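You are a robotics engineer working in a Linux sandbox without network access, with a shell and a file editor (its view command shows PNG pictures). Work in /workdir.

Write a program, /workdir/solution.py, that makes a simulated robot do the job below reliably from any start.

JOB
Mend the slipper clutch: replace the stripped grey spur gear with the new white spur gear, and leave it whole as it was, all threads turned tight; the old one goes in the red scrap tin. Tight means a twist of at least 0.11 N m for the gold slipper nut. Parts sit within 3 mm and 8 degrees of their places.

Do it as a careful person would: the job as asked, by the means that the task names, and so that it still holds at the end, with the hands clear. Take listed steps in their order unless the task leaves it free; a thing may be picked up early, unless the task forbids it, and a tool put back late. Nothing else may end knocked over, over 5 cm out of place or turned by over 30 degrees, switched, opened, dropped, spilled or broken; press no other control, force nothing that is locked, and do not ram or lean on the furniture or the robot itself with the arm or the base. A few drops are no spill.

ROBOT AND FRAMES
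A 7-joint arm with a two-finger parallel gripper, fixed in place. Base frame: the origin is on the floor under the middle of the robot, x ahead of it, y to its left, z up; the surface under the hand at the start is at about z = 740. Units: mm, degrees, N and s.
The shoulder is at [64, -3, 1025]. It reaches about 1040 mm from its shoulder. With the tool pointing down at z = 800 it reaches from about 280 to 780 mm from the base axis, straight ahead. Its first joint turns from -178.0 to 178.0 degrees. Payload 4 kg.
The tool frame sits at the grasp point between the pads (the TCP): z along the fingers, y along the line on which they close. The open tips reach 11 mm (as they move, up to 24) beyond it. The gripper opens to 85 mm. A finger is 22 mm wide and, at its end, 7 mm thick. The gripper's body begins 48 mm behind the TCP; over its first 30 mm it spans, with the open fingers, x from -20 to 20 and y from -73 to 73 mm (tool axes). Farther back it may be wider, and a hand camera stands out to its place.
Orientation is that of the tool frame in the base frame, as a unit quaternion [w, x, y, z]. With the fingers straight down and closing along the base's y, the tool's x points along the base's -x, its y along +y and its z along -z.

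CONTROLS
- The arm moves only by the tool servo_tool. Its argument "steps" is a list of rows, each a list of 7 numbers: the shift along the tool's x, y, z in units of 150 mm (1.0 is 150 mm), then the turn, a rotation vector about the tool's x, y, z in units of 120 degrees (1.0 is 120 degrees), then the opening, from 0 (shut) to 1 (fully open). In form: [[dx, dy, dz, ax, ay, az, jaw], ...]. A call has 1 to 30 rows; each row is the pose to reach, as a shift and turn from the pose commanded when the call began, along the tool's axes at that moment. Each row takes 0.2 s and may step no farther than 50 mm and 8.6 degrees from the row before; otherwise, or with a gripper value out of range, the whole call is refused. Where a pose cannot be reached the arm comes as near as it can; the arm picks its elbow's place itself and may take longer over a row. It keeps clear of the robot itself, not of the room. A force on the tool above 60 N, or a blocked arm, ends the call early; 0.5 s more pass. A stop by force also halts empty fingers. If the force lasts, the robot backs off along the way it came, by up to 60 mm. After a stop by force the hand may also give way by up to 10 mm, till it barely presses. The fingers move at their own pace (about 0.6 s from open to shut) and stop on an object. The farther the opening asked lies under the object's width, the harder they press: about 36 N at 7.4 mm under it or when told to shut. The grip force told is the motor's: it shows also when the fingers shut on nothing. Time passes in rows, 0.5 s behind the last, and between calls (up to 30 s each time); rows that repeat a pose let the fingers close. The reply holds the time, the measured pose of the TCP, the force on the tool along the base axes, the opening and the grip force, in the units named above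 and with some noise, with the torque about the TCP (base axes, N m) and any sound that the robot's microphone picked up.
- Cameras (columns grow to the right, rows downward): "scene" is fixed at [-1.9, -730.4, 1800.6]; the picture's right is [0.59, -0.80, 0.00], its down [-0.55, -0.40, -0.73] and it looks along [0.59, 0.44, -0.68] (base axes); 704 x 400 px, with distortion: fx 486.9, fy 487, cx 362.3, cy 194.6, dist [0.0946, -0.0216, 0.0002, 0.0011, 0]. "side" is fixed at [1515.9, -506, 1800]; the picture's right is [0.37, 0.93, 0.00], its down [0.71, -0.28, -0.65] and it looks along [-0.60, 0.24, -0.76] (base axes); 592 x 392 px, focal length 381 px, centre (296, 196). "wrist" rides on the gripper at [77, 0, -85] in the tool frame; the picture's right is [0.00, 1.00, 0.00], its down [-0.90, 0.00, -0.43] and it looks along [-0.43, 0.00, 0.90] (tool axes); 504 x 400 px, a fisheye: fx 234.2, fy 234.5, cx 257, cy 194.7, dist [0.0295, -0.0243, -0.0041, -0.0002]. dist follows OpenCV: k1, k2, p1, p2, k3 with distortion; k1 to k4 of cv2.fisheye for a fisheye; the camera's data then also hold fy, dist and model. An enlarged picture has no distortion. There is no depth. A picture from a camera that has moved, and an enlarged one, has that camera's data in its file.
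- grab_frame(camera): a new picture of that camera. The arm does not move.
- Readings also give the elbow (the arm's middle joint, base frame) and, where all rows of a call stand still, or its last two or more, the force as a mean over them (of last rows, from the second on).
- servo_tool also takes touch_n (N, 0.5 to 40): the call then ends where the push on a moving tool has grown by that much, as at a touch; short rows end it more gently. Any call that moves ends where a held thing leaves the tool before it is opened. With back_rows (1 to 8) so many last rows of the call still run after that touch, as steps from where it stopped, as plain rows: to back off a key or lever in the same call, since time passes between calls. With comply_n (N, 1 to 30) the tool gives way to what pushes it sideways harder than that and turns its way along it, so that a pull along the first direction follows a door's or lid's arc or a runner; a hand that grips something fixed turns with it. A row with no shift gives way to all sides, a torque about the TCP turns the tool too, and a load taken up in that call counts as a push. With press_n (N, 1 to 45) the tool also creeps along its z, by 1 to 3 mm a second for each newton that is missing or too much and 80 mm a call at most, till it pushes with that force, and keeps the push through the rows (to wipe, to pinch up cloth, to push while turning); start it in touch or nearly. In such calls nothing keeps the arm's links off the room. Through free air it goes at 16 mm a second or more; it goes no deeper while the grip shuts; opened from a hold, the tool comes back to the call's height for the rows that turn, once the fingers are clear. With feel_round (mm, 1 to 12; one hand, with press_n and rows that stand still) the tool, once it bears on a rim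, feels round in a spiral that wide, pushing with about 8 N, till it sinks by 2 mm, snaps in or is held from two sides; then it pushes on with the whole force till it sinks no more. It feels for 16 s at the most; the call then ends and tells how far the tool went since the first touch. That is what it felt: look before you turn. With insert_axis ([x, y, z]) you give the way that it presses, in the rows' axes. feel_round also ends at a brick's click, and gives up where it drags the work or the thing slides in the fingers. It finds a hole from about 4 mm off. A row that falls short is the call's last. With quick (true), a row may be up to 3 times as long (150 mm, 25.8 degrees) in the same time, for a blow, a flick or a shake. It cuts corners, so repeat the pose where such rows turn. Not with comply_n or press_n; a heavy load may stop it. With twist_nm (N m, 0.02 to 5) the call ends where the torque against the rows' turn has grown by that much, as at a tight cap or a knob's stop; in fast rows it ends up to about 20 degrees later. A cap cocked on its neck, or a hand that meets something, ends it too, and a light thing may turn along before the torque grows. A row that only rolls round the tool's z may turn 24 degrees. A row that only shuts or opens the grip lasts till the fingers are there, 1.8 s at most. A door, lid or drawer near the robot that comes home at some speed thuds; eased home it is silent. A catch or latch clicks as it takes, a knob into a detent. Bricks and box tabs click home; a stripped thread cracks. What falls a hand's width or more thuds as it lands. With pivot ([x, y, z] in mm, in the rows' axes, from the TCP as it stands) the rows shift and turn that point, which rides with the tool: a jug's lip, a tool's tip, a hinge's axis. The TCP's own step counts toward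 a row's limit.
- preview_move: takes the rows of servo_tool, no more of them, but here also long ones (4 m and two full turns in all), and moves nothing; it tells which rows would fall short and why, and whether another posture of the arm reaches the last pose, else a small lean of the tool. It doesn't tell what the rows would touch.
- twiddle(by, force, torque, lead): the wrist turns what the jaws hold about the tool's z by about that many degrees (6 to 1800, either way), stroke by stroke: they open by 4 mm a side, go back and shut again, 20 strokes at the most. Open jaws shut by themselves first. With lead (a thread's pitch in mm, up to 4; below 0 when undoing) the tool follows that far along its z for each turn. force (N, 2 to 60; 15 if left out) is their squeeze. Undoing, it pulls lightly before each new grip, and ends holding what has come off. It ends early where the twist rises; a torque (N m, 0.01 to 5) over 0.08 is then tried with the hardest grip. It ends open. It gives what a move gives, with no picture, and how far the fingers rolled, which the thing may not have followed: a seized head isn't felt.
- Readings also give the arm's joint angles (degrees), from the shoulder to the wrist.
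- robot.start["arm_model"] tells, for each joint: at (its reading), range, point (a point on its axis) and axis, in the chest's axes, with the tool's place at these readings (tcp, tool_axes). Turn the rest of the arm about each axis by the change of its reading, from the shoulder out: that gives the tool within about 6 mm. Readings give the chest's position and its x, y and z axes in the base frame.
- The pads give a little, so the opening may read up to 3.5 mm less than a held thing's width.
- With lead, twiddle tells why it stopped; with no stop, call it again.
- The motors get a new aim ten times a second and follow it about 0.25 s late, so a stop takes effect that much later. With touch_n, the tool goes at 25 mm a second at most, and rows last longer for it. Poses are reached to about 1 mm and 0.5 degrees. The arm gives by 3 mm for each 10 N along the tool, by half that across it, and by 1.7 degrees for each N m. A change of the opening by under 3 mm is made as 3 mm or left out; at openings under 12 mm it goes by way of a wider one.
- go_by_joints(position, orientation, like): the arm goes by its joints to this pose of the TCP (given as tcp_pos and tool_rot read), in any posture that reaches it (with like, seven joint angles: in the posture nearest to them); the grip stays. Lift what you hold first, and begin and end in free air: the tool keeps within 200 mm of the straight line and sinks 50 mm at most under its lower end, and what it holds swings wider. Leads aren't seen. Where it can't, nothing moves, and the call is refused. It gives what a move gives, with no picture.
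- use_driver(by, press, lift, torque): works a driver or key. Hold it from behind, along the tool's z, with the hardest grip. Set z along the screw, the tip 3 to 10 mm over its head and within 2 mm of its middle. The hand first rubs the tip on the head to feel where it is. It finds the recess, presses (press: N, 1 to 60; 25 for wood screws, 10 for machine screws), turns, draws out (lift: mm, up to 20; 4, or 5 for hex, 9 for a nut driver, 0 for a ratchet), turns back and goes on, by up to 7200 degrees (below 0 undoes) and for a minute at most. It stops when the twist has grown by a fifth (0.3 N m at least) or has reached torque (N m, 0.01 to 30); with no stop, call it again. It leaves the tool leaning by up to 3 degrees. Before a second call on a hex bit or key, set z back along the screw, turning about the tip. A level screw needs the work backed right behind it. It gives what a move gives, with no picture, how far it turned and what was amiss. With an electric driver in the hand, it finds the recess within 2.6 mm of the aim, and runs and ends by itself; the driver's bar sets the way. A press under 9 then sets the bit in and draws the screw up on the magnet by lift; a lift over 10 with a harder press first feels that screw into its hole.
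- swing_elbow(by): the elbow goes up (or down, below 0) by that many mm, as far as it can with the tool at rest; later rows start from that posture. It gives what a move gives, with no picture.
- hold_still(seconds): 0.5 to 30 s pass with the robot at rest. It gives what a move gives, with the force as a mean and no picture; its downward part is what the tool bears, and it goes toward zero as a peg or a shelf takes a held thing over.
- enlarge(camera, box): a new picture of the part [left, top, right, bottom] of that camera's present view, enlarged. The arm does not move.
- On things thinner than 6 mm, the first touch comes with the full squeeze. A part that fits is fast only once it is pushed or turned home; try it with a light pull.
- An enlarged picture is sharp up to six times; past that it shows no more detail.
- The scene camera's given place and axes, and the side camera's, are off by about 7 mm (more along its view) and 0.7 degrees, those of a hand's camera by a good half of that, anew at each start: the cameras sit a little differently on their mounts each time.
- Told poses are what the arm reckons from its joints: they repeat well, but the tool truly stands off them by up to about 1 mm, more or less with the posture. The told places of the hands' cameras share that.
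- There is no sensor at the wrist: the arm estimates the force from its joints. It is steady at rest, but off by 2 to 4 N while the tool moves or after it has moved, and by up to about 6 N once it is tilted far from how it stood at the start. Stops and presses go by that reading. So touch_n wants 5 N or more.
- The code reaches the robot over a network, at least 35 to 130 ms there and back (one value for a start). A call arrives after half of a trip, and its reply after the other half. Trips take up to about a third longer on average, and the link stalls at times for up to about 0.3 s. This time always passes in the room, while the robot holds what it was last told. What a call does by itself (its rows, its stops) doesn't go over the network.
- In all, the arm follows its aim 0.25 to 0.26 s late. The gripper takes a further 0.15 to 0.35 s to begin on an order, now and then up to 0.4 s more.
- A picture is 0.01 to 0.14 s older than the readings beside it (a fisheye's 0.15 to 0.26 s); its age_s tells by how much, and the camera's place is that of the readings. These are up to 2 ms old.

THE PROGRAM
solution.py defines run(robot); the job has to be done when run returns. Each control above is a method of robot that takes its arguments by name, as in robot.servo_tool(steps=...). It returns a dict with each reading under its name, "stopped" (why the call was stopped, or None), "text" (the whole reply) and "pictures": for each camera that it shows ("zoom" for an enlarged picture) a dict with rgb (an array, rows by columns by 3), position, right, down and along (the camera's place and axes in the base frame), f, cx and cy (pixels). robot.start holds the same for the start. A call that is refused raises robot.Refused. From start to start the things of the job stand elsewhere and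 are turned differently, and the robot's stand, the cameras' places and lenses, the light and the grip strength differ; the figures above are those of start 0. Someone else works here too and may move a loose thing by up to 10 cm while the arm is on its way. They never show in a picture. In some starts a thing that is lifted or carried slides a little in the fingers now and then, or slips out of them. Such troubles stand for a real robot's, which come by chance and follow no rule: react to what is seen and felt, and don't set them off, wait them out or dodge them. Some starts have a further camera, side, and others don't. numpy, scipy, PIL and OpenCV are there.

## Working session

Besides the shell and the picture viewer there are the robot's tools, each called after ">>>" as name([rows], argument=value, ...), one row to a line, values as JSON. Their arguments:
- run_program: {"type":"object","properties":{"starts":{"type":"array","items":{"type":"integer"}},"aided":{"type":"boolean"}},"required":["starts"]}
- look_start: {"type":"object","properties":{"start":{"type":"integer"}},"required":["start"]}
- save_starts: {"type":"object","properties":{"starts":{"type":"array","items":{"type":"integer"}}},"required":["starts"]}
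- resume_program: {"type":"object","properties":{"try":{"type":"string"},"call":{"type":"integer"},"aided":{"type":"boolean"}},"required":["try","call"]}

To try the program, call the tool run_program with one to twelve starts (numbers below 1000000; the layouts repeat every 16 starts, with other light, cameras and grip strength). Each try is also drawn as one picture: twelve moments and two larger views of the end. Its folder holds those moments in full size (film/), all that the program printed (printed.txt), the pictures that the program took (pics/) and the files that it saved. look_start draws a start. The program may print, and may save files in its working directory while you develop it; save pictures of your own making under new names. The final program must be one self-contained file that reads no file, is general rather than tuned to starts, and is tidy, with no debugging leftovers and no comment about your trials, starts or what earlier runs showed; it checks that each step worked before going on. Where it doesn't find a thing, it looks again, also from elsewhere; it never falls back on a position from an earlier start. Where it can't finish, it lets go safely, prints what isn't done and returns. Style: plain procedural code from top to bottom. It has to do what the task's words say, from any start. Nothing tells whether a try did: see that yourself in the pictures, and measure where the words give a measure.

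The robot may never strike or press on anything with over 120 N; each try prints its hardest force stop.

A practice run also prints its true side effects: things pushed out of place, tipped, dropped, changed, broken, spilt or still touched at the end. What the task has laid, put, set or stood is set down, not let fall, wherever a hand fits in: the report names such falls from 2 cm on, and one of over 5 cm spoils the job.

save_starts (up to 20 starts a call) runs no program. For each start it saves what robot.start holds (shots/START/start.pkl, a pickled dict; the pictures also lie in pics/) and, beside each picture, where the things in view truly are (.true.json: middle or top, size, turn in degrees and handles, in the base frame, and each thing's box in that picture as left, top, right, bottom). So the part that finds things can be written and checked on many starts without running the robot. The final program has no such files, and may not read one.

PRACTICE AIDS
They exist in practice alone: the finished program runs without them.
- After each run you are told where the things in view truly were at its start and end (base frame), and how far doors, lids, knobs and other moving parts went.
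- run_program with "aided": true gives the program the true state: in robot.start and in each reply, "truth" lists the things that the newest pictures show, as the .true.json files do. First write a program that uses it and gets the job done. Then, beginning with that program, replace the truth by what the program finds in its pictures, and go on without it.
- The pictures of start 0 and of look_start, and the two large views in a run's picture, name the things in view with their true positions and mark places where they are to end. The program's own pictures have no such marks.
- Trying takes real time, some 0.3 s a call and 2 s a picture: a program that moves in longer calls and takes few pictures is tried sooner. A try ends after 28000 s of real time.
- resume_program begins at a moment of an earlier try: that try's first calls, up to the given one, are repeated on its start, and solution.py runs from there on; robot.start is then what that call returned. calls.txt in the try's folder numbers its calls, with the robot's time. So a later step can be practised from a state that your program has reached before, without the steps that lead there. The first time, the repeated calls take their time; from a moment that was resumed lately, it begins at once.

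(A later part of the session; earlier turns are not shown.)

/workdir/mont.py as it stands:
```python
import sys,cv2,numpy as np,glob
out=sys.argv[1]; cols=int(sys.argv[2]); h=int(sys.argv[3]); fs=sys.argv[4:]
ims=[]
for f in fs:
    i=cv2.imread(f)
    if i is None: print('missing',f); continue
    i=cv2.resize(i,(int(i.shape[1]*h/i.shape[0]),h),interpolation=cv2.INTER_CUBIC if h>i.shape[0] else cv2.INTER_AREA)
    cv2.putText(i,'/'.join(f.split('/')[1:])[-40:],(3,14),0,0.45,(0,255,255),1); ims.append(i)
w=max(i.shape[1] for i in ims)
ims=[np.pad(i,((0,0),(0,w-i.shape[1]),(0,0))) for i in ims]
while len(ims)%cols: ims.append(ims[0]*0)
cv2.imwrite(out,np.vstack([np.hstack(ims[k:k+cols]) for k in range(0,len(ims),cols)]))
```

```bash
cd /workdir && cat src/60_room.py src/70_job.py; cat build.sh sm.sh dev/trace.py dev/hook.py dev/lib.py dev/held.py
```

```text
# ---------------------------------------------------------------- room for the hand

def things_around(skip):
    """Points spread over the things on the board, as rows of x, y and the height of the top there."""
    boxes = [(S['gearbox'], *box) for box in ((-65, 65, 45, 762), (-40, 55, 36, 822), (-27, 41, 27, 842), (-17, 17, 17, 868))]
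    if skip != 'tin':
        boxes.append((S['tin'], -45, 45, 40, 778))
    if skip != 'new gear':
        boxes.append((np.r_[S['boss'][:2], 0, 0], -20, 20, 20, 768))
    for name, part in PARTS.items():
        if name != skip and S.get(name) is not None:
            back, front, side = (-27, 41, 27) if name == 'cover' else (-part['radius'], part['radius'], part['radius'])
            boxes.append((S[name], back, front, side, S[name][2] + part['height']))
    points = []
    for place, back, front, side, top in boxes:
        x, y = np.meshgrid(np.linspace(back, front, int((front - back) / 7) + 2), np.linspace(-side, side, int(side / 3.5) + 2))
        points.append(np.c_[spin(np.c_[x.ravel(), y.ravel()], place[3]) + place[:2], np.full(x.size, top)])
    return np.vstack(points)


def clearance(points, xy, z, yaw, opening, load=None):
    """The least sideways distance from the points to the hand with its TCP at xy, z, and to its load."""
    boxes = [(-11, 11, opening / 2 + 9, -26), (-14, 14, opening / 2 + 24, -12), (-20, 20, 73, 5),
             (-46, 46, 46, 70), (45, 105, 38, 60)] + ([load] if load else [])
    x, y = spin(points[:, :2] - xy[:2], -yaw).T
    least = 99.0
    for back, front, side, bottom in boxes:
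        low = points[:, 2] > z + bottom
        if low.any():
            along = np.maximum(np.maximum(back - x[low], x[low] - front), 0)
            least = min(least, np.hypot(along, np.maximum(abs(y[low]) - side, 0)).min())
    return least


def opening_for(name):
    return PARTS[name]['width'] + 14


def best_yaw(name, place, z, opening, yaws):
    """Of the yaws, in the order of liking, the first that leaves the hand good room, or else the roomiest."""
    points = things_around(name)
    yaws = [yaw for yaw in yaws if abs(wrist_angle(place, yaw)) < 165]
    room = [min(clearance(points, place, z, yaw, opening), 20) for yaw in yaws]
    return yaws[int(np.argmax(room))]


def parking(name):
    """A free place on the board for a part, within reach and near the gearbox; its yaw is that of the hand."""
    board, part = S['board'], PARTS[name]
    points = things_around(name)
    back, front, side = (-27, 41, 27) if name == 'cover' else (-part['radius'], part['radius'], part['radius'])
    load = (back - 6, front + 6, side + 6, -99)
    limit = max(apart(S['gearbox'], S['axis']) + 5, 660)
    best, best_worth = None, -np.inf
    for x in range(-200, 101, 8):
        for y in range(-88, 89, 8):
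            for turn in (0, -90, 180):
                place = np.array([*beside(board, x, y), BOARD_Z, board[3] + turn])
                foot = spin([[back, side], [front, -side]], turn) + [x, y]
                if abs(foot[:, 1]).max() > 98 or not 340 < apart(place, S['axis']) < limit or abs(wrist_angle(place, place[3])) > 160:
                    continue
                room = clearance(points, place, BOARD_Z + part['grip'], place[3], opening_for(name), load)
                worth = (min(room, 16) - 0.02 * apart(place, S['gearbox']) - 0.01 * abs(turn) - 0.03 * max(abs(y) - 60, 0)
                         + 0.04 * min(apart(place, S['tin']), apart(place, S['boss']), 70 + 1.2 * front))
                if room > 3 and worth > best_worth:
                    best, best_worth = place, worth
    if best is None:
        raise RuntimeError(f'there is no room for the {name}')
    return best


# ---------------------------------------------------------------- handling parts

def holding(name):
    return abs(S['reply']['finger_gap'] - PARTS[name]['width']) < 3.5 and S['jaw'] == 0


def carry_z(name):
    return max(TRAVEL_Z, SHAFT_TOP + 14 + PARTS[name]['grip'])


def lower(point, force, tool=None, step=1.0, tries=3):
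    """Feel down to just past a point; where the touch comes early, feel again. True if the point was reached."""
    for _ in range(tries):
        move(np.asarray(point) - [0, 0, 2.5], tool, step=step, touch_n=force)
        if S['tcp'][2] < point[2] + 1.5:
            return True
    return False


def grip(name, place):
    """Close the fingers on a part, and remember how it sits in them."""
    S['jaw'] = opening_for(name)
    z = place[2] + PARTS[name]['grip']
    move([*place[:2], z + PARTS[name]['height'] / 2 + 12], step=25)
    move([*place[:2], z], step=5, touch_n=12)
    if S['tcp'][2] > z + 3:
        move([*place[:2], z], step=2, touch_n=12)
    if S['tcp'][2] < z + 3:
        set_fingers(0)
    if not holding(name):
        set_fingers(opening_for(name))
        return False
    S['held'] = np.array([spin(place[:2] - S['tcp'][:2], -hand_yaw())[0], 0, place[2] - S['tcp'][2], wrap(place[3] - hand_yaw())])
    return True


def in_hand(name):
    """Measure how the held part sits in the fingers."""
    held = S['held']
    guess = np.array([*(S['tcp'][:2] + spin(held[:2], hand_yaw())), S['tcp'][2] + held[2], hand_yaw() + held[3]])
    pic = look(guess + [0, 0, PARTS[name]['height'], 0], 32, settle=False)
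    seen = see(name, pic, guess, 8) if name != 'spring' else guess
    if seen is None:
        return False
    S['held'] = np.array([*spin(seen[:2] - S['tcp'][:2], -hand_yaw()), held[2], wrap(seen[3] - hand_yaw())])
    return True


def tcp_for(place):
    """Where the TCP has to be for the held part to be at a place."""
    return np.r_[place[:2] - spin(S['held'][:2], S['yaw']), place[2] - S['held'][2]]


def let_go(name):
    set_fingers(PARTS[name]['width'] + 9)
    rise(S['tcp'][2] + PARTS[name]['height'] / 2 + 14, step=6)


def take_off(name):
    """Take a part off the shaft."""
    for _ in range(3):
        S['jaw'] = opening_for(name)
        over_gearbox(TRAVEL_Z + 10 if name == 'cover' else TRAVEL_Z)
        seated(name)
        place = on_shaft(name)
        if name == 'nut':
            move([*place[:2], place[2] + PARTS[name]['grip']], step=8, touch_n=12)
            for _ in range(5):
                if 'come off' in twiddle(by=-1800, lead=-PITCH, force=30):
                    break
            set_fingers(0)
            S['held'] = np.array([0, 0, -PARTS[name]['grip'], 0])
        elif not grip(name, place):
            continue
        rise(carry_z(name) - 12, step=4, touch_n=30)
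        if holding(name):
            travel(S['gearbox'], S['gearbox'][3], carry_z(name))
            in_hand(name)
            return
    raise RuntimeError(f'the {name} does not come off')


def park(name):
    """Set the held part down on a free place of the board."""
    place = parking(name)
    travel(place, place[3], carry_z(name))
    in_hand(name)
    point = tcp_for(place)
    move(point + [0, 0, 10], step=25)
    if not holding(name):
        raise RuntimeError(f'the {name} is lost')
    lower(point, 5, tries=2)
    let_go(name)
    S[name] = place + [0, 0, 0, S['held'][3]]
    rise(point[2] + 45)
    seen = see(name, look(place + [0, 0, PARTS[name]['height'] / 2, 0], PARTS[name]['radius'] + 25), S[name], 15)
    if seen is None:
        raise RuntimeError(f'the {name} is not where it was put')
    S[name] = seen


def fetch(name):
    """Pick a part up from where it stands."""
    part = PARTS[name]
    for _ in range(5):
        place = S[name]
        first = place[3] if name != 'new gear' else S['board'][3]
        yaw = best_yaw(name, place, place[2] + part['grip'], opening_for(name), first + np.array([0, 30, -30, 60, -60, 90, -90, 180]))
        S['jaw'] = opening_for(name)
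        travel(place, yaw)
        move([*place[:2], place[2] + part['grip'] + part['height'] / 2 + 35])
        seen = see(name, look(place + [0, 0, part['height'] / 2, 0], part['radius'] + 25), place, 15)
        if seen is None:
            S[name] = survey(name, place[2])
            continue
        S[name] = seen
        if apart(seen, place) < 6 and grip(name, seen):
            rise(S['tcp'][2] + 16, step=4)
            if holding(name):
                in_hand(name)
                S[name] = None
                return
    raise RuntimeError(f'the {name} cannot be picked up')


def scrap():
    """Lay the held old gear in the tin."""
    name = 'old gear'
    for _ in range(4):
        tin = S['tin']
        turns = [0, 180, 20, -20, 160, 200, 35, -35, 145, 215]
        yaws = sorted(tin[3] + 90 + np.array(turns), key=lambda yaw: abs(wrap(yaw - tin[3] - 90, 180)) + abs(wrap(yaw - S['board'][3])) / 20)
        yaw = best_yaw('tin', tin, 776, 50, yaws)
        travel(tin[:2] - spin([45, 0], yaw), yaw)
        seen = see('tin', look(tin + [0, 0, 15, 0], 105), tin, 40)
        S['tin'] = survey('tin', BOARD_Z) if seen is None else seen
        if seen is not None and apart(seen, tin) < 10 and abs(wrap(seen[3] - tin[3], 180)) < 12:
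            break
    else:
        raise RuntimeError('the tin is not seen clearly')
    place = S['tin'] + [0, 0, 4, 0]
    point = tcp_for(place)
    move(point + [0, 0, 60])
    in_hand(name)
    move(point + [0, 0, 30], step=15)
    lower(point, 5, step=1.5, tries=1)
    set_fingers(PARTS[name]['width'] + 5)
    rise(point[2] + 30, step=5)
    rise(point[2] + 70)
    if see(name, look(place, 55), place, 25) is None:
        raise RuntimeError('the old gear is not in the tin')


def put_on(name):
    """Put the held part on the shaft."""
    part = PARTS[name]
    over_gearbox(carry_z(name))
    if not holding(name):
        raise RuntimeError(f'the {name} is lost')
    in_hand(name)
    place = on_shaft(name)
    if name in ('cover', 'new gear'):
        S['yaw'] = place[3] - wrap(S['held'][3] - (0.6 if name == 'cover' else 0), 360 if name == 'cover' else 60)
    point = tcp_for(place)
    tip = tcp_for(np.r_[place[:2], SHAFT_TOP])
    if name == 'cover':
        move(point + [0, 0, 40], step=10)
        move(point + [0, 0, 12], step=4, touch_n=8)
        lower(point, 8, tries=1)
        servo([np.zeros(6)] * 10, press_n=28)
        set_fingers(opening_for(name))
        rise(TRAVEL_Z + 25, step=10)
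    elif name == 'nut':
        move(tip + [0, 0, 4], step=10)
        lower(tip - [0, 0, 3], 5, tries=1)
        for _ in range(5):
            if 'torque' in twiddle(by=1080, lead=PITCH, force=30, torque=TWIST):
                break
        else:
            raise RuntimeError('the nut does not get tight')
    else:
        move(tip + [0, 0, 4], step=10)
        move(tip - [0, 0, 6], step=1.5, touch_n=8)
        if not lower(point, 14, step=2, tries=4):
            raise RuntimeError(f'the {name} does not go on')
    let_go(name)
    over_gearbox(TRAVEL_Z + 10 if name == 'cover' else TRAVEL_Z)
    if not seated(name):
        print(f'the {name} is not seen in its place')


def mend():
    find_board()
    S['gearbox'] = survey('gearbox', MOUNT_Z)
    calibrate()
    S['boss'] = S['new gear']
    measure_board(S['board'])
    S['gearbox'] = survey('gearbox', MOUNT_Z)
    S['tin'] = survey('tin', BOARD_Z)
    for name in ('cover', 'nut', 'spring', 'plate'):
        take_off(name)
        park(name)
    take_off('old gear')
    scrap()
    for name in ('new gear', 'plate', 'spring', 'nut', 'cover'):
        fetch(name)
        put_on(name)


def run(robot):
    S.clear()
    S.update(robot=robot, mount=np.zeros(6), jaw=85.0, axis=np.array(robot.start['arm_model']['point'][0][:2]))
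    note(robot.start)
    S['yaw'] = hand_yaw()
    S['lens'] = dict(robot.start['pictures']['wrist'], tool=S['tool'], tcp=S['tcp'])
    try:
        mend()
        print('Done.')
    except RuntimeError as trouble:
        print('Not done:', trouble)
    rise(TRAVEL_Z + 30)
#!/bin/bash
# ./build.sh [dev]
cd /workdir; cat src/*.py > solution.py
if [ "$1" = dev ]; then cat dev/trace.py dev/hook.py >> solution.py; fi
python -m py_compile solution.py && wc -l solution.py
#!/bin/bash
# short log of a run
grep -v ' \. \|closely\|<- survey\|<- over_g\|over_gearbox\| in_hand [a-z ]*$\|seated [a-z ]*$\|best_yaw\|<- .* None' runs/$1/log.txt | sed -E 's/<pic ([0-9]+)> \[[^]]*\]/p\1/; s/ +/ /g; s/\.0([,)])/\1/g' | grep -v 'PIC.*{}' | cut -c1-${2:-170}

_TRACE_IN = ('find_board', 'survey', 'calibrate', 'over_gearbox', 'seated', 'grip', 'in_hand', 'take_off', 'park', 'fetch', 'scrap', 'put_on', 'lower', 'twiddle')
_TRACE_OUT = ('see', 'closely', 'parking', 'best_yaw')


# ======================= DEV ONLY
import pickle, time as _time
_LOG = open('log.txt', 'w'); _N = [0, 0]; _PICS = []; _LAST = [{}]
np.set_printoptions(precision=2, suppress=True, linewidth=250)
def _log(*a):
    _LOG.write('%6.1f ' % S.get('reply', {}).get('time', 0) + '  ' * _N[1] + ' '.join(str(x) for x in a) + '\n'); _LOG.flush()
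_SHORT = {'new white spur gear': 'new', 'black gear cover': 'cover', 'red scrap tin': 'tin', 'test gearbox': 'box'}
def _truth(reply):
    out = {}
    for t in reply.get('truth') or []:
        n = t['name']
        if 'centre' in t and (n in _SHORT or 'slipper' in n or 'spur' in n or 'plate' in n) and 'leaflet' not in n:
            out[_SHORT.get(n, n.split()[-1] if 'gear' not in n else 'old')] = (*t['centre'], t['yaw'], t['tilt'])
    return out
def _fmt(x):
    if isinstance(x, dict): return '<pic %s>' % x.get('id', '')
    if isinstance(x, np.ndarray) and x.size > 8: return '<arr>'
    if isinstance(x, (list, tuple)): return '[' + ' '.join(_fmt(v) for v in x) + ']'
    if isinstance(x, (float, np.floating)): return '%.2f' % x
    return str(x)
def _trace(name, enter=True):
    f = globals()[name]
    def g(*a, **k):
        args = ' '.join([_fmt(x) for x in a] + ['%s=%s' % (n, _fmt(v)) for n, v in k.items()])
        if enter: _log(name, args); _N[1] += 1
        try: r = f(*a, **k)
        finally:
            if enter: _N[1] -= 1
        _log(('<- ' + name) if enter else name + ' ' + args + ' ->', _fmt(r), ('held ' + _fmt(S['held'])) if name in ('in_hand', 'grip') and 'held' in S else '', ('mount ' + _fmt(S['mount'])) if name == 'calibrate' else '')
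        return r
    globals()[name] = g
def _keep(name):
    f = globals()[name]
    def g(*a, **k):
        pic = f(*a, **k); pic['id'] = _N[0]; _N[0] += 1
        tr = _truth(_LAST[0])
        cv2.imwrite('v%03d.jpg' % pic['id'], pic['rgb'][:, :, ::-1], [1, 95])
        _PICS.append(dict(pic, rgb=None, tcp=S['tcp'], truth=tr, gap=S['reply']['finger_gap'], mount=S['mount']))
        pickle.dump(_PICS, open('views.pkl', 'wb'))
        old = S.setdefault('_truth', {})
        _log('PIC', pic['id'], 'tcp', S['tcp'], 'yaw %.1f' % hand_yaw(), {n: v for n, v in tr.items() if old.get(n) != v})
        old.update(tr)
        return pic
    globals()[name] = g
_note = note
def note(reply, adopt=True):
    r = _note(reply, adopt)
    if not reply.get('pictures') or reply['stopped']:
        known = ('stopped', 'text', 'time', 'tcp_pos', 'tool_rot', 'wrist_force', 'moment', 'finger_gap', 'gripper_force', 'joint angles', 'elbow', 'chest position', 'chest axes', 'pictures', 'truth', 'arm_model')
        extra = {k: v for k, v in reply.items() if k not in known and 'mean' not in k and 'joints allow' not in k}
        _log('.', S['tcp'], 'yaw %.1f' % hand_yaw(), 'F', reply['wrist_force'], 'gap', reply['finger_gap'], 'q7', reply['joint angles'][6], reply['stopped'] or '', extra or '')
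    return r
for _n in ('look', 'wide_look'): _keep(_n)
for _n in _TRACE_IN: _trace(_n)
for _n in _TRACE_OUT: _trace(_n, False)
_run = run
def run(robot):
    t = _time.time()
    def spy(f):
        def g(**k):
            _LAST[0] = f(**k); return _LAST[0]
        return g
    robot.enlarge = spy(robot.enlarge); robot.grab_frame = spy(robot.grab_frame)
    try: _run(robot)
    finally: print('sim', S['reply']['time'], 'real', round(_time.time() - t), 'pics', _N[0])
import sys, time, pickle, glob, json; sys.path.insert(0, 'dev')
for f in sorted(glob.glob('src/*.py')): exec(open(f).read())
np.set_printoptions(precision=2, suppress=True, linewidth=190)
def views(run):
    V = pickle.load(open(f'runs/{run}/views.pkl', 'rb'))
    for v in V: v['rgb'] = cv2.imread(f'runs/{run}/v{v["id"]:03d}.jpg')[:, :, ::-1]
    return V
import re, sys, glob, ast, numpy as np
for d in sorted(glob.glob(f'runs/{sys.argv[1]}_*')):
    T = {}; out = []; name = None
    for l in open(d + '/log.txt'):
        m = re.search(r'PIC \d+ tcp \[([^\]]*)\] yaw (\S+) (.*)', l)
        if m: tcp = np.array(m[1].split(), float); yaw = np.radians(float(m[2])); T.update(ast.literal_eval(m[3]))
        m = re.search(r' in_hand ([a-z ]+?) *$', l)
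        if m and '<-' not in l: name = m[1].split()[0]
        m = re.search(r'<- in_hand (\w+) held \[([^\]]*)\]', l)
        if m and name in T:
            h = np.array(m[2].split(), float); t = T[name]; o = np.array(t[:3]) - tcp
            x = o[0]*np.cos(yaw) + o[1]*np.sin(yaw) - (7 if name == 'cover' else 0)
            z = o[2] - dict(cover=25, nut=5, spring=6, plate=3, old=3, new=3)[name]
            out.append(f'{name[:3]} {h[0]:.1f},{h[1]:.1f} t{x:.0f},{z - h[2]:.1f},{t[4]:.0f}')
    print(d[-8:], ' | '.join(out))
```

```bash
cd /workdir && ls runs/020_start102 && ./sm.sh 020_start102 200 | head -150
```

```text
calls.txt
film
film.png
log.txt
pics
printed.txt
solution.py
v000.jpg
v001.jpg
v002.jpg
v003.jpg
v004.jpg
v005.jpg
v006.jpg
v007.jpg
v008.jpg
v009.jpg
v010.jpg
v011.jpg
v012.jpg
v013.jpg
v014.jpg
v015.jpg
v016.jpg
v017.jpg
v018.jpg
v019.jpg
v020.jpg
v021.jpg
v022.jpg
v023.jpg
v024.jpg
v025.jpg
v026.jpg
v027.jpg
v028.jpg
v029.jpg
v030.jpg
v031.jpg
v032.jpg
v033.jpg
v034.jpg
v035.jpg
v036.jpg
v037.jpg
v038.jpg
v039.jpg
v040.jpg
v041.jpg
v042.jpg
v043.jpg
v044.jpg
v045.jpg
v046.jpg
v047.jpg
v048.jpg
v049.jpg
v050.jpg
v051.jpg
v052.jpg
v053.jpg
v054.jpg
v055.jpg
v056.jpg
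v057.jpg
v058.jpg
v059.jpg
v060.jpg
v061.jpg
v062.jpg
v063.jpg
v064.jpg
v065.jpg
v066.jpg
v067.jpg
v068.jpg
views.pkl
 0.0 find_board 
 11.1 PIC 0 tcp [ 431.9 -459.2 999.9] yaw -90.0 {'new': (385, -350, 761, -90, 0), 'cover': (433, -569, 843, -90, 0), 'box': (433, -562, 804, -90, 0), 'tin': (495, -374, 759, -90, 0)}
 11.1 survey gearbox 818.00
 13.4 see gearbox p2 15 -> [ 435.45 -564.91 818. -89.88] 
 13.4 calibrate 
 13.4 survey new gear 758.00
 16.1 see new gear p4 15 -> [ 386.2 -351.88 758. -89.85] 
 42.0 survey gearbox 818.00
 44.4 see gearbox p12 15 -> [ 433.95 -561.27 818. -89.67] 
 44.4 survey tin 750.00
 47.1 see tin p14 15 -> [ 494.35 -375.6 750. -89.6 ] 
 47.1 take_off cover
 51.3 see gearbox p15 25 -> [ 433.17 -562.08 818. -89.61] 
 51.3 see cover p16 10 -> [ 432.86 -562.91 818. -93.58] 
 51.3 <- seated True 
 51.3 grip cover [ 433.17 -562.08 818. -89.61]
 56.9 <- grip True held [ 0.28 0. -51.1 0.06] 
 60.6 PIC 17 tcp [ 433. -562.3 922.9] yaw -89.6 {'cover': (433, -569, 897, -90, 0)}
 60.6 see cover p17 8 -> [ 433.58 -563.46 871.8 -93.21] 
 60.6 <- in_hand True held [ 1.17 0.57 -51.1 -3.62] 
 60.6 park cover
 60.6 parking cover -> [ 397.48 -422.39 750. -90.75] 
 62.7 PIC 18 tcp [ 397.5 -421.4 922.4] yaw -90.5 {'cover': (397, -428, 897, -91, 0)}
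 62.7 see cover p18 8 -> [ 397.73 -421.89 871.3 -90.01] 
 62.7 <- in_hand True held [ 0.49 0.23 -51.1 0.48] 
 64.6 lower [ 397.26 -421.9 801.1 ] 5 tries=2
 68.0 <- lower True 
 73.3 PIC 19 tcp [ 397.4 -421.7 845.8] yaw -90.6 {'cover': (398, -429, 775, -91, 0)}
 73.3 see cover p19 15 -> [ 398.34 -422.84 750. -89.89] 
 73.3 take_off nut
 77.8 PIC 20 tcp [ 433.1 -562. 905.3] yaw -89.6 {'plate': (433, -562, 837, -90, 0), 'spring': (433, -562, 846, -90, 0), 'nut': (433, -562, 857, -90, 0), 'old': (433, -562, 831, -90, 0)}
 77.8 see gearbox p20 25 -> [ 433.22 -562.15 818. -89.58] 
 77.8 see nut p21 10 -> [ 433.12 -562.64 852. -89.58] 
 77.8 <- seated True 
 80.1 twiddle by=-1800 lead=-0.80 force=30
 156.1 <- twiddle 
 156.1 twiddle by=-1800 lead=-0.80 force=30
 225.3 <- twiddle 
 225.3 twiddle by=-1800 lead=-0.80 force=30
 276.4 <- twiddle it has come off its thread and is still held 
 286.7 PIC 22 tcp [ 433.5 -562.1 904.5] yaw -89.6 {'nut': (433, -563, 885, 84, 1)}
 286.7 see nut p22 8 -> [ 433.77 -563.15 879. -89.6 ] 
 286.7 <- in_hand True held [ 1.05 0.27 -25.5 0. ] 
 286.7 park nut
 286.7 parking nut -> [ 516.84 -471.95 750. -90.75] 
 288.8 PIC 23 tcp [ 517.1 -472.3 904.8] yaw -90.8 {'nut': (517, -473, 885, 83, 1)}
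 288.8 see nut p23 8 -> [ 517.53 -472.93 879.3 -90.81] 
 288.8 <- in_hand True held [ 0.62 0.44 -25.5 0. ] 
 290.6 lower [ 516.41 -471.32 775.5 ] 5 tries=2
 293.9 <- lower True 
 298.6 PIC 24 tcp [ 516.3 -471.5 820.6] yaw -90.8 {'nut': (517, -472, 755, 83, 0)}
 298.6 see nut p24 15 -> [ 516.72 -472.8 750. -90.75] 
 298.6 take_off spring
 302.6 see gearbox p25 25 -> [ 433.22 -562.12 818. -89.64] 
 302.6 <- seated True 
 302.6 grip spring [ 433.22 -562.12 840. -89.64]
 306.7 <- grip True held [ -0.28 0. -27. -0.04] 
 309.6 PIC 26 tcp [ 433.3 -561.9 905.1] yaw -89.7 {'spring': (434, -562, 885, -90, 0)}
 309.6 <- in_hand True held [ -0.28 -0. -27. -0.04] 
 309.6 park spring
 309.6 parking spring -> [ 347.71 -557.75 750. -180.75] 
 313.6 PIC 27 tcp [ 347.5 -557.9 904.7] yaw 179.2 {'spring': (348, -558, 884, 179, 0)}
 313.6 <- in_hand True held [ -0.28 -0. -27. -0.04] 
 315.4 lower [ 347.43 -557.75 777. ] 5 tries=2
 318.7 <- lower True 
 323.4 PIC 28 tcp [ 347.4 -558.5 821.8] yaw 179.2 {'spring': (348, -558, 756, 179, 0)}
 323.4 see spring p28 15 -> [ 347.14 -558. 750. -180.79] 
 323.4 take_off plate
 329.9 see gearbox p29 25 -> [ 433.05 -562.19 818. -89.61] 
 329.9 see plate p30 10 -> [ 433.23 -561.9 834. -89.61] 
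 329.9 <- seated True 
 329.9 grip plate [ 433.05 -562.19 834. -89.61]
 334.1 <- grip True held [ -0.11 0. -25.1 -0.02] 
 337.4 PIC 31 tcp [ 433. -562.3 905.2] yaw -89.6 {'plate': (433, -562, 884, -90, 0), 'old': (433, -562, 831, -87, 0)}
 337.4 see plate p31 8 -> [ 433.09 -561.96 880.1 -89.61] 
 337.4 <- in_hand True held [ -0.34 0.1 -25.1 -0.02] 
 337.4 park plate
 337.4 parking plate -> [ 355.09 -605.85 750. -180.75] 
 341.0 PIC 32 tcp [ 355.6 -605.6 905.2] yaw 179.4 {'plate': (356, -606, 884, 179, 0)}
 341.0 see plate p32 8 -> [ 356.36 -605.6 880.1 179.41] 
 341.0 <- in_hand True held [ -0.76 -0. -25.1 -0.02] 
 342.9 lower [ 354.33 -605.84 775.1 ] 5 tries=2
 346.1 <- lower True 
 350.6 PIC 33 tcp [ 354. -606.1 819.9] yaw 179.1 {'plate': (355, -606, 753, 164, 0)}
 350.6 see plate p33 15 -> [ 355.05 -606.53 750. -180.77] 
 350.6 take_off old gear
 356.4 see gearbox p34 25 -> [ 433.1 -562.21 818. -89.63] 
 356.4 see old gear p35 10 -> [ 433.3 -562.55 828. -86.5 ] 
 356.4 <- seated True 
 356.4 grip old gear [ 433.1 -562.21 828. -89.63]
 361.1 <- grip True held [ 0.11 0. -21.1 -0.12] 
 365.1 PIC 36 tcp [ 433.3 -561.9 905.7] yaw -89.4 {'old': (433, -562, 888, -87, 2)}
 365.1 see old gear p36 8 -> [ 433.48 -562.19 884.6 -87.74] 
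 365.1 <- in_hand True held [ 0.29 0.17 -21.1 1.61] 
 365.1 scrap 
 370.2 PIC 37 tcp [ 539.2 -375.3 905.4] yaw -179.8 {'old': (539, -375, 888, -177, 1)}
 370.2 see tin p37 40 -> [ 495.16 -373.89 750. -89.62] 
 372.1 PIC 38 tcp [ 496. -373.6 835.5] yaw -179.8 {'old': (496, -373, 818, -177, 1)}
 372.1 see old gear p38 8 -> [ 496.09 -373.45 814.4 -177.76] 
 372.1 <- in_hand True held [ -0.09 -0.15 -21.1 2.01] 
 373.5 lower [ 495.45 -373.71 775.1 ] 5 step=1.50 tries=1
 378.7 <- lower True 
 383.8 PIC 39 tcp [ 495.5 -373.7 844.9] yaw -179.3 {'old': (496, -374, 757, -177, 0)}
 383.8 see old gear p39 25 -> [ 496.65 -374.39 754. -116.88] 
 383.8 fetch new gear
 393.7 see new gear p40 15 -> [ 385.13 -350.16 758. -89.75] 
 393.7 grip new gear [ 385.13 -350.16 758. -89.75]
 397.7 <- grip True held [ -0.16 0. -21.1 -179.1 ] 
 399.3 PIC 41 tcp [ 384.7 -350.5 795.5] yaw 89.4 {'new': (385, -350, 778, -90, 2)}
 399.3 see new gear p41 8 -> [ 385.28 -350.57 774.4 -89.19] 
 399.3 <- in_hand True held [ -0.06 -0.58 -21.1 -178.54] 
 399.3 put_on new gear
 407.0 PIC 42 tcp [ 432.9 -562.5 904.6] yaw -89.4 {'new': (433, -563, 887, 91, 2)}
 407.0 see gearbox p42 25 -> [ 433.22 -561.9 818. -89.64] 
 407.0 see new gear p43 8 -> [ 432.92 -561.99 883.5 -267.78] 
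 407.0 <- in_hand True held [ -0.51 0.02 -21.1 -178.43] 
 410.8 lower [ 433.19 -562.4 849.1 ] 14 step=2 tries=4
 414.3 <- lower True 
 419.1 PIC 44 tcp [ 432.8 -561.4 904.4] yaw -89.8 {'new': (433, -562, 831, 89, 0)}
 419.1 see gearbox p44 25 -> [ 433.24 -561.86 818. -89.61] 
 419.1 see new gear p45 10 -> [ 433.15 -562.35 828. -90.1 ] 
 419.1 <- seated True 
 419.1 fetch plate
 425.7 see plate p46 15 -> [ 355.01 -606.45 750. -180.77] 
 425.7 grip plate [ 355.01 -606.45 750. -180.77]
 429.6 <- grip True held [ -0.11 0. -24.6 -0.08] 
 431.1 PIC 47 tcp [ 355.1 -606.4 791. ] yaw 179.3 {'plate': (355, -606, 770, 164, 0)}
 431.1 see plate p47 8 -> [ 355.09 -606.41 766.4 179.23] 
 431.1 <- in_hand True held [ 0.01 0.01 -24.6 -0.08] 
 431.1 put_on plate
 437.3 PIC 48 tcp [ 433.1 -562.9 904.9] yaw -89.8 {'plate': (433, -563, 883, -105, 0)}
 437.3 see gearbox p48 25 -> [ 433.37 -562.03 818. -89.65] 
 437.3 see plate p49 8 -> [ 433.65 -563.17 880.3 -89.92] 
 437.3 <- in_hand True held [ 0.27 0.54 -24.6 -0.08] 
 440.8 lower [ 432.83 -561.76 858.6 ] 14 step=2 tries=4
 443.7 <- lower True 
 448.6 PIC 50 tcp [ 433. -562. 904.5] yaw -89.5 {'plate': (433, -562, 837, -105, 0)}
 448.6 see gearbox p50 25 -> [ 433.25 -562.13 818. -89.62] 
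 448.6 see plate p51 10 -> [ 433.17 -561.65 834. -89.62] 
 448.6 <- seated True 
 448.6 fetch spring
 454.9 see spring p52 15 -> [ 348.29 -558.29 750. -180.79] 
 454.9 grip spring [ 348.29 -558.29 750. -180.79]
 458.9 <- grip True held [ -0.29 0. -26.6 0.13] 
 460.3 PIC 53 tcp [ 348.2 -558.4 792.6] yaw 179.0 {'spring': (348, -558, 773, 180, 1)}
 460.3 <- in_hand True held [ -0.29 0. -26.6 0.13] 
 460.3 put_on spring
 466.2 PIC 54 tcp [ 433.1 -561.9 904.6] yaw -89.4 {'spring': (433, -562, 885, -89, 1)}
 466.2 see gearbox p54 25 -> [ 433.31 -562.08 818. -89.66] 
 466.2 <- in_hand True held [ -0.29 -0. -26.6 0.13] 
```

View /workdir/start0/pics/000_scene.png

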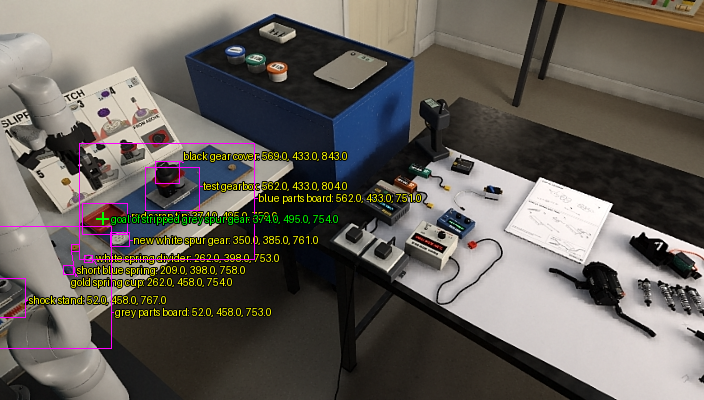

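```bash
cd /workdir && ./sm.sh 020_start102 200 | tail -32; python mont.py m.png 4 380 runs/020_start102/v0{15,16,17,18,19,63,64,65,66,67,68,62}.jpg
```

```text
 497.8 see nut p60 8 -> [ 433.52 -562.37 879.4 90.23] 
 497.8 <- in_hand True held [ -0.12 0.42 -24.9 179.9 ] 
 499.3 lower [ 432.78 -562.09 880.9 ] 5 tries=1
 502.1 <- lower True 
 502.1 twiddle by=1080 lead=0.80 force=30 torque=0.15
 563.9 <- twiddle 
 563.9 twiddle by=1080 lead=0.80 force=30 torque=0.15
 636.0 <- twiddle 
 636.0 twiddle by=1080 lead=0.80 force=30 torque=0.15
 687.4 <- twiddle the twist at the wrist rose to the torque asked for 
 691.7 PIC 61 tcp [ 432.7 -562. 905. ] yaw -89.4 {'nut': (433, -562, 857, -133, 0)}
 691.7 see gearbox p61 25 -> [ 433.16 -562.06 818. -89.66] 
 691.7 see nut p62 10 -> [ 433.14 -562.55 852. -89.66] 
 691.7 <- seated True 
 691.7 fetch cover
 697.1 see cover p63 15 -> [ 398.08 -422.86 750. -89.89] 
 697.1 grip cover [ 398.08 -422.86 750. -89.89]
 702.5 <- grip True held [ 0.45 0. -50.3 30.01] 
 704.2 PIC 64 tcp [ 398. -422.9 816.7] yaw -119.9 {'cover': (398, -429, 792, -91, 0)}
 704.2 see cover p64 8 -> [ 398.37 -423.06 766.4 -91.85] 
 704.2 <- in_hand True held [ -0.04 0.4 -50.3 28.05] 
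 704.2 put_on cover
 709.6 PIC 65 tcp [ 433.2 -561.8 922.9] yaw -89.8 {'cover': (436, -568, 898, -68, 0)}
 709.6 see gearbox p65 25 -> [ 433.07 -562.13 818. -89.44] 
 709.6 see cover p66 8 -> [ 433.33 -563.49 872.6 -76.45] 
 709.6 <- in_hand True held [ 1.69 0.13 -50.3 13.39] 
 713.6 lower [ 433.3 -560.45 868.3 ] 8 tries=1
 717.2 <- lower False 
 729.9 PIC 67 tcp [ 433.4 -562.1 915.4] yaw -89.4 {'new': (433, -563, 831, 89, 0), 'cover': (434, -568, 845, -82, 2)}
 729.9 see gearbox p67 25 -> [ 433.2 -561.98 818. -89.53] 
 729.9 see cover p68 10 -> [ 434.49 -559.8 818. -81.91] 
 729.9 <- seated False 
```

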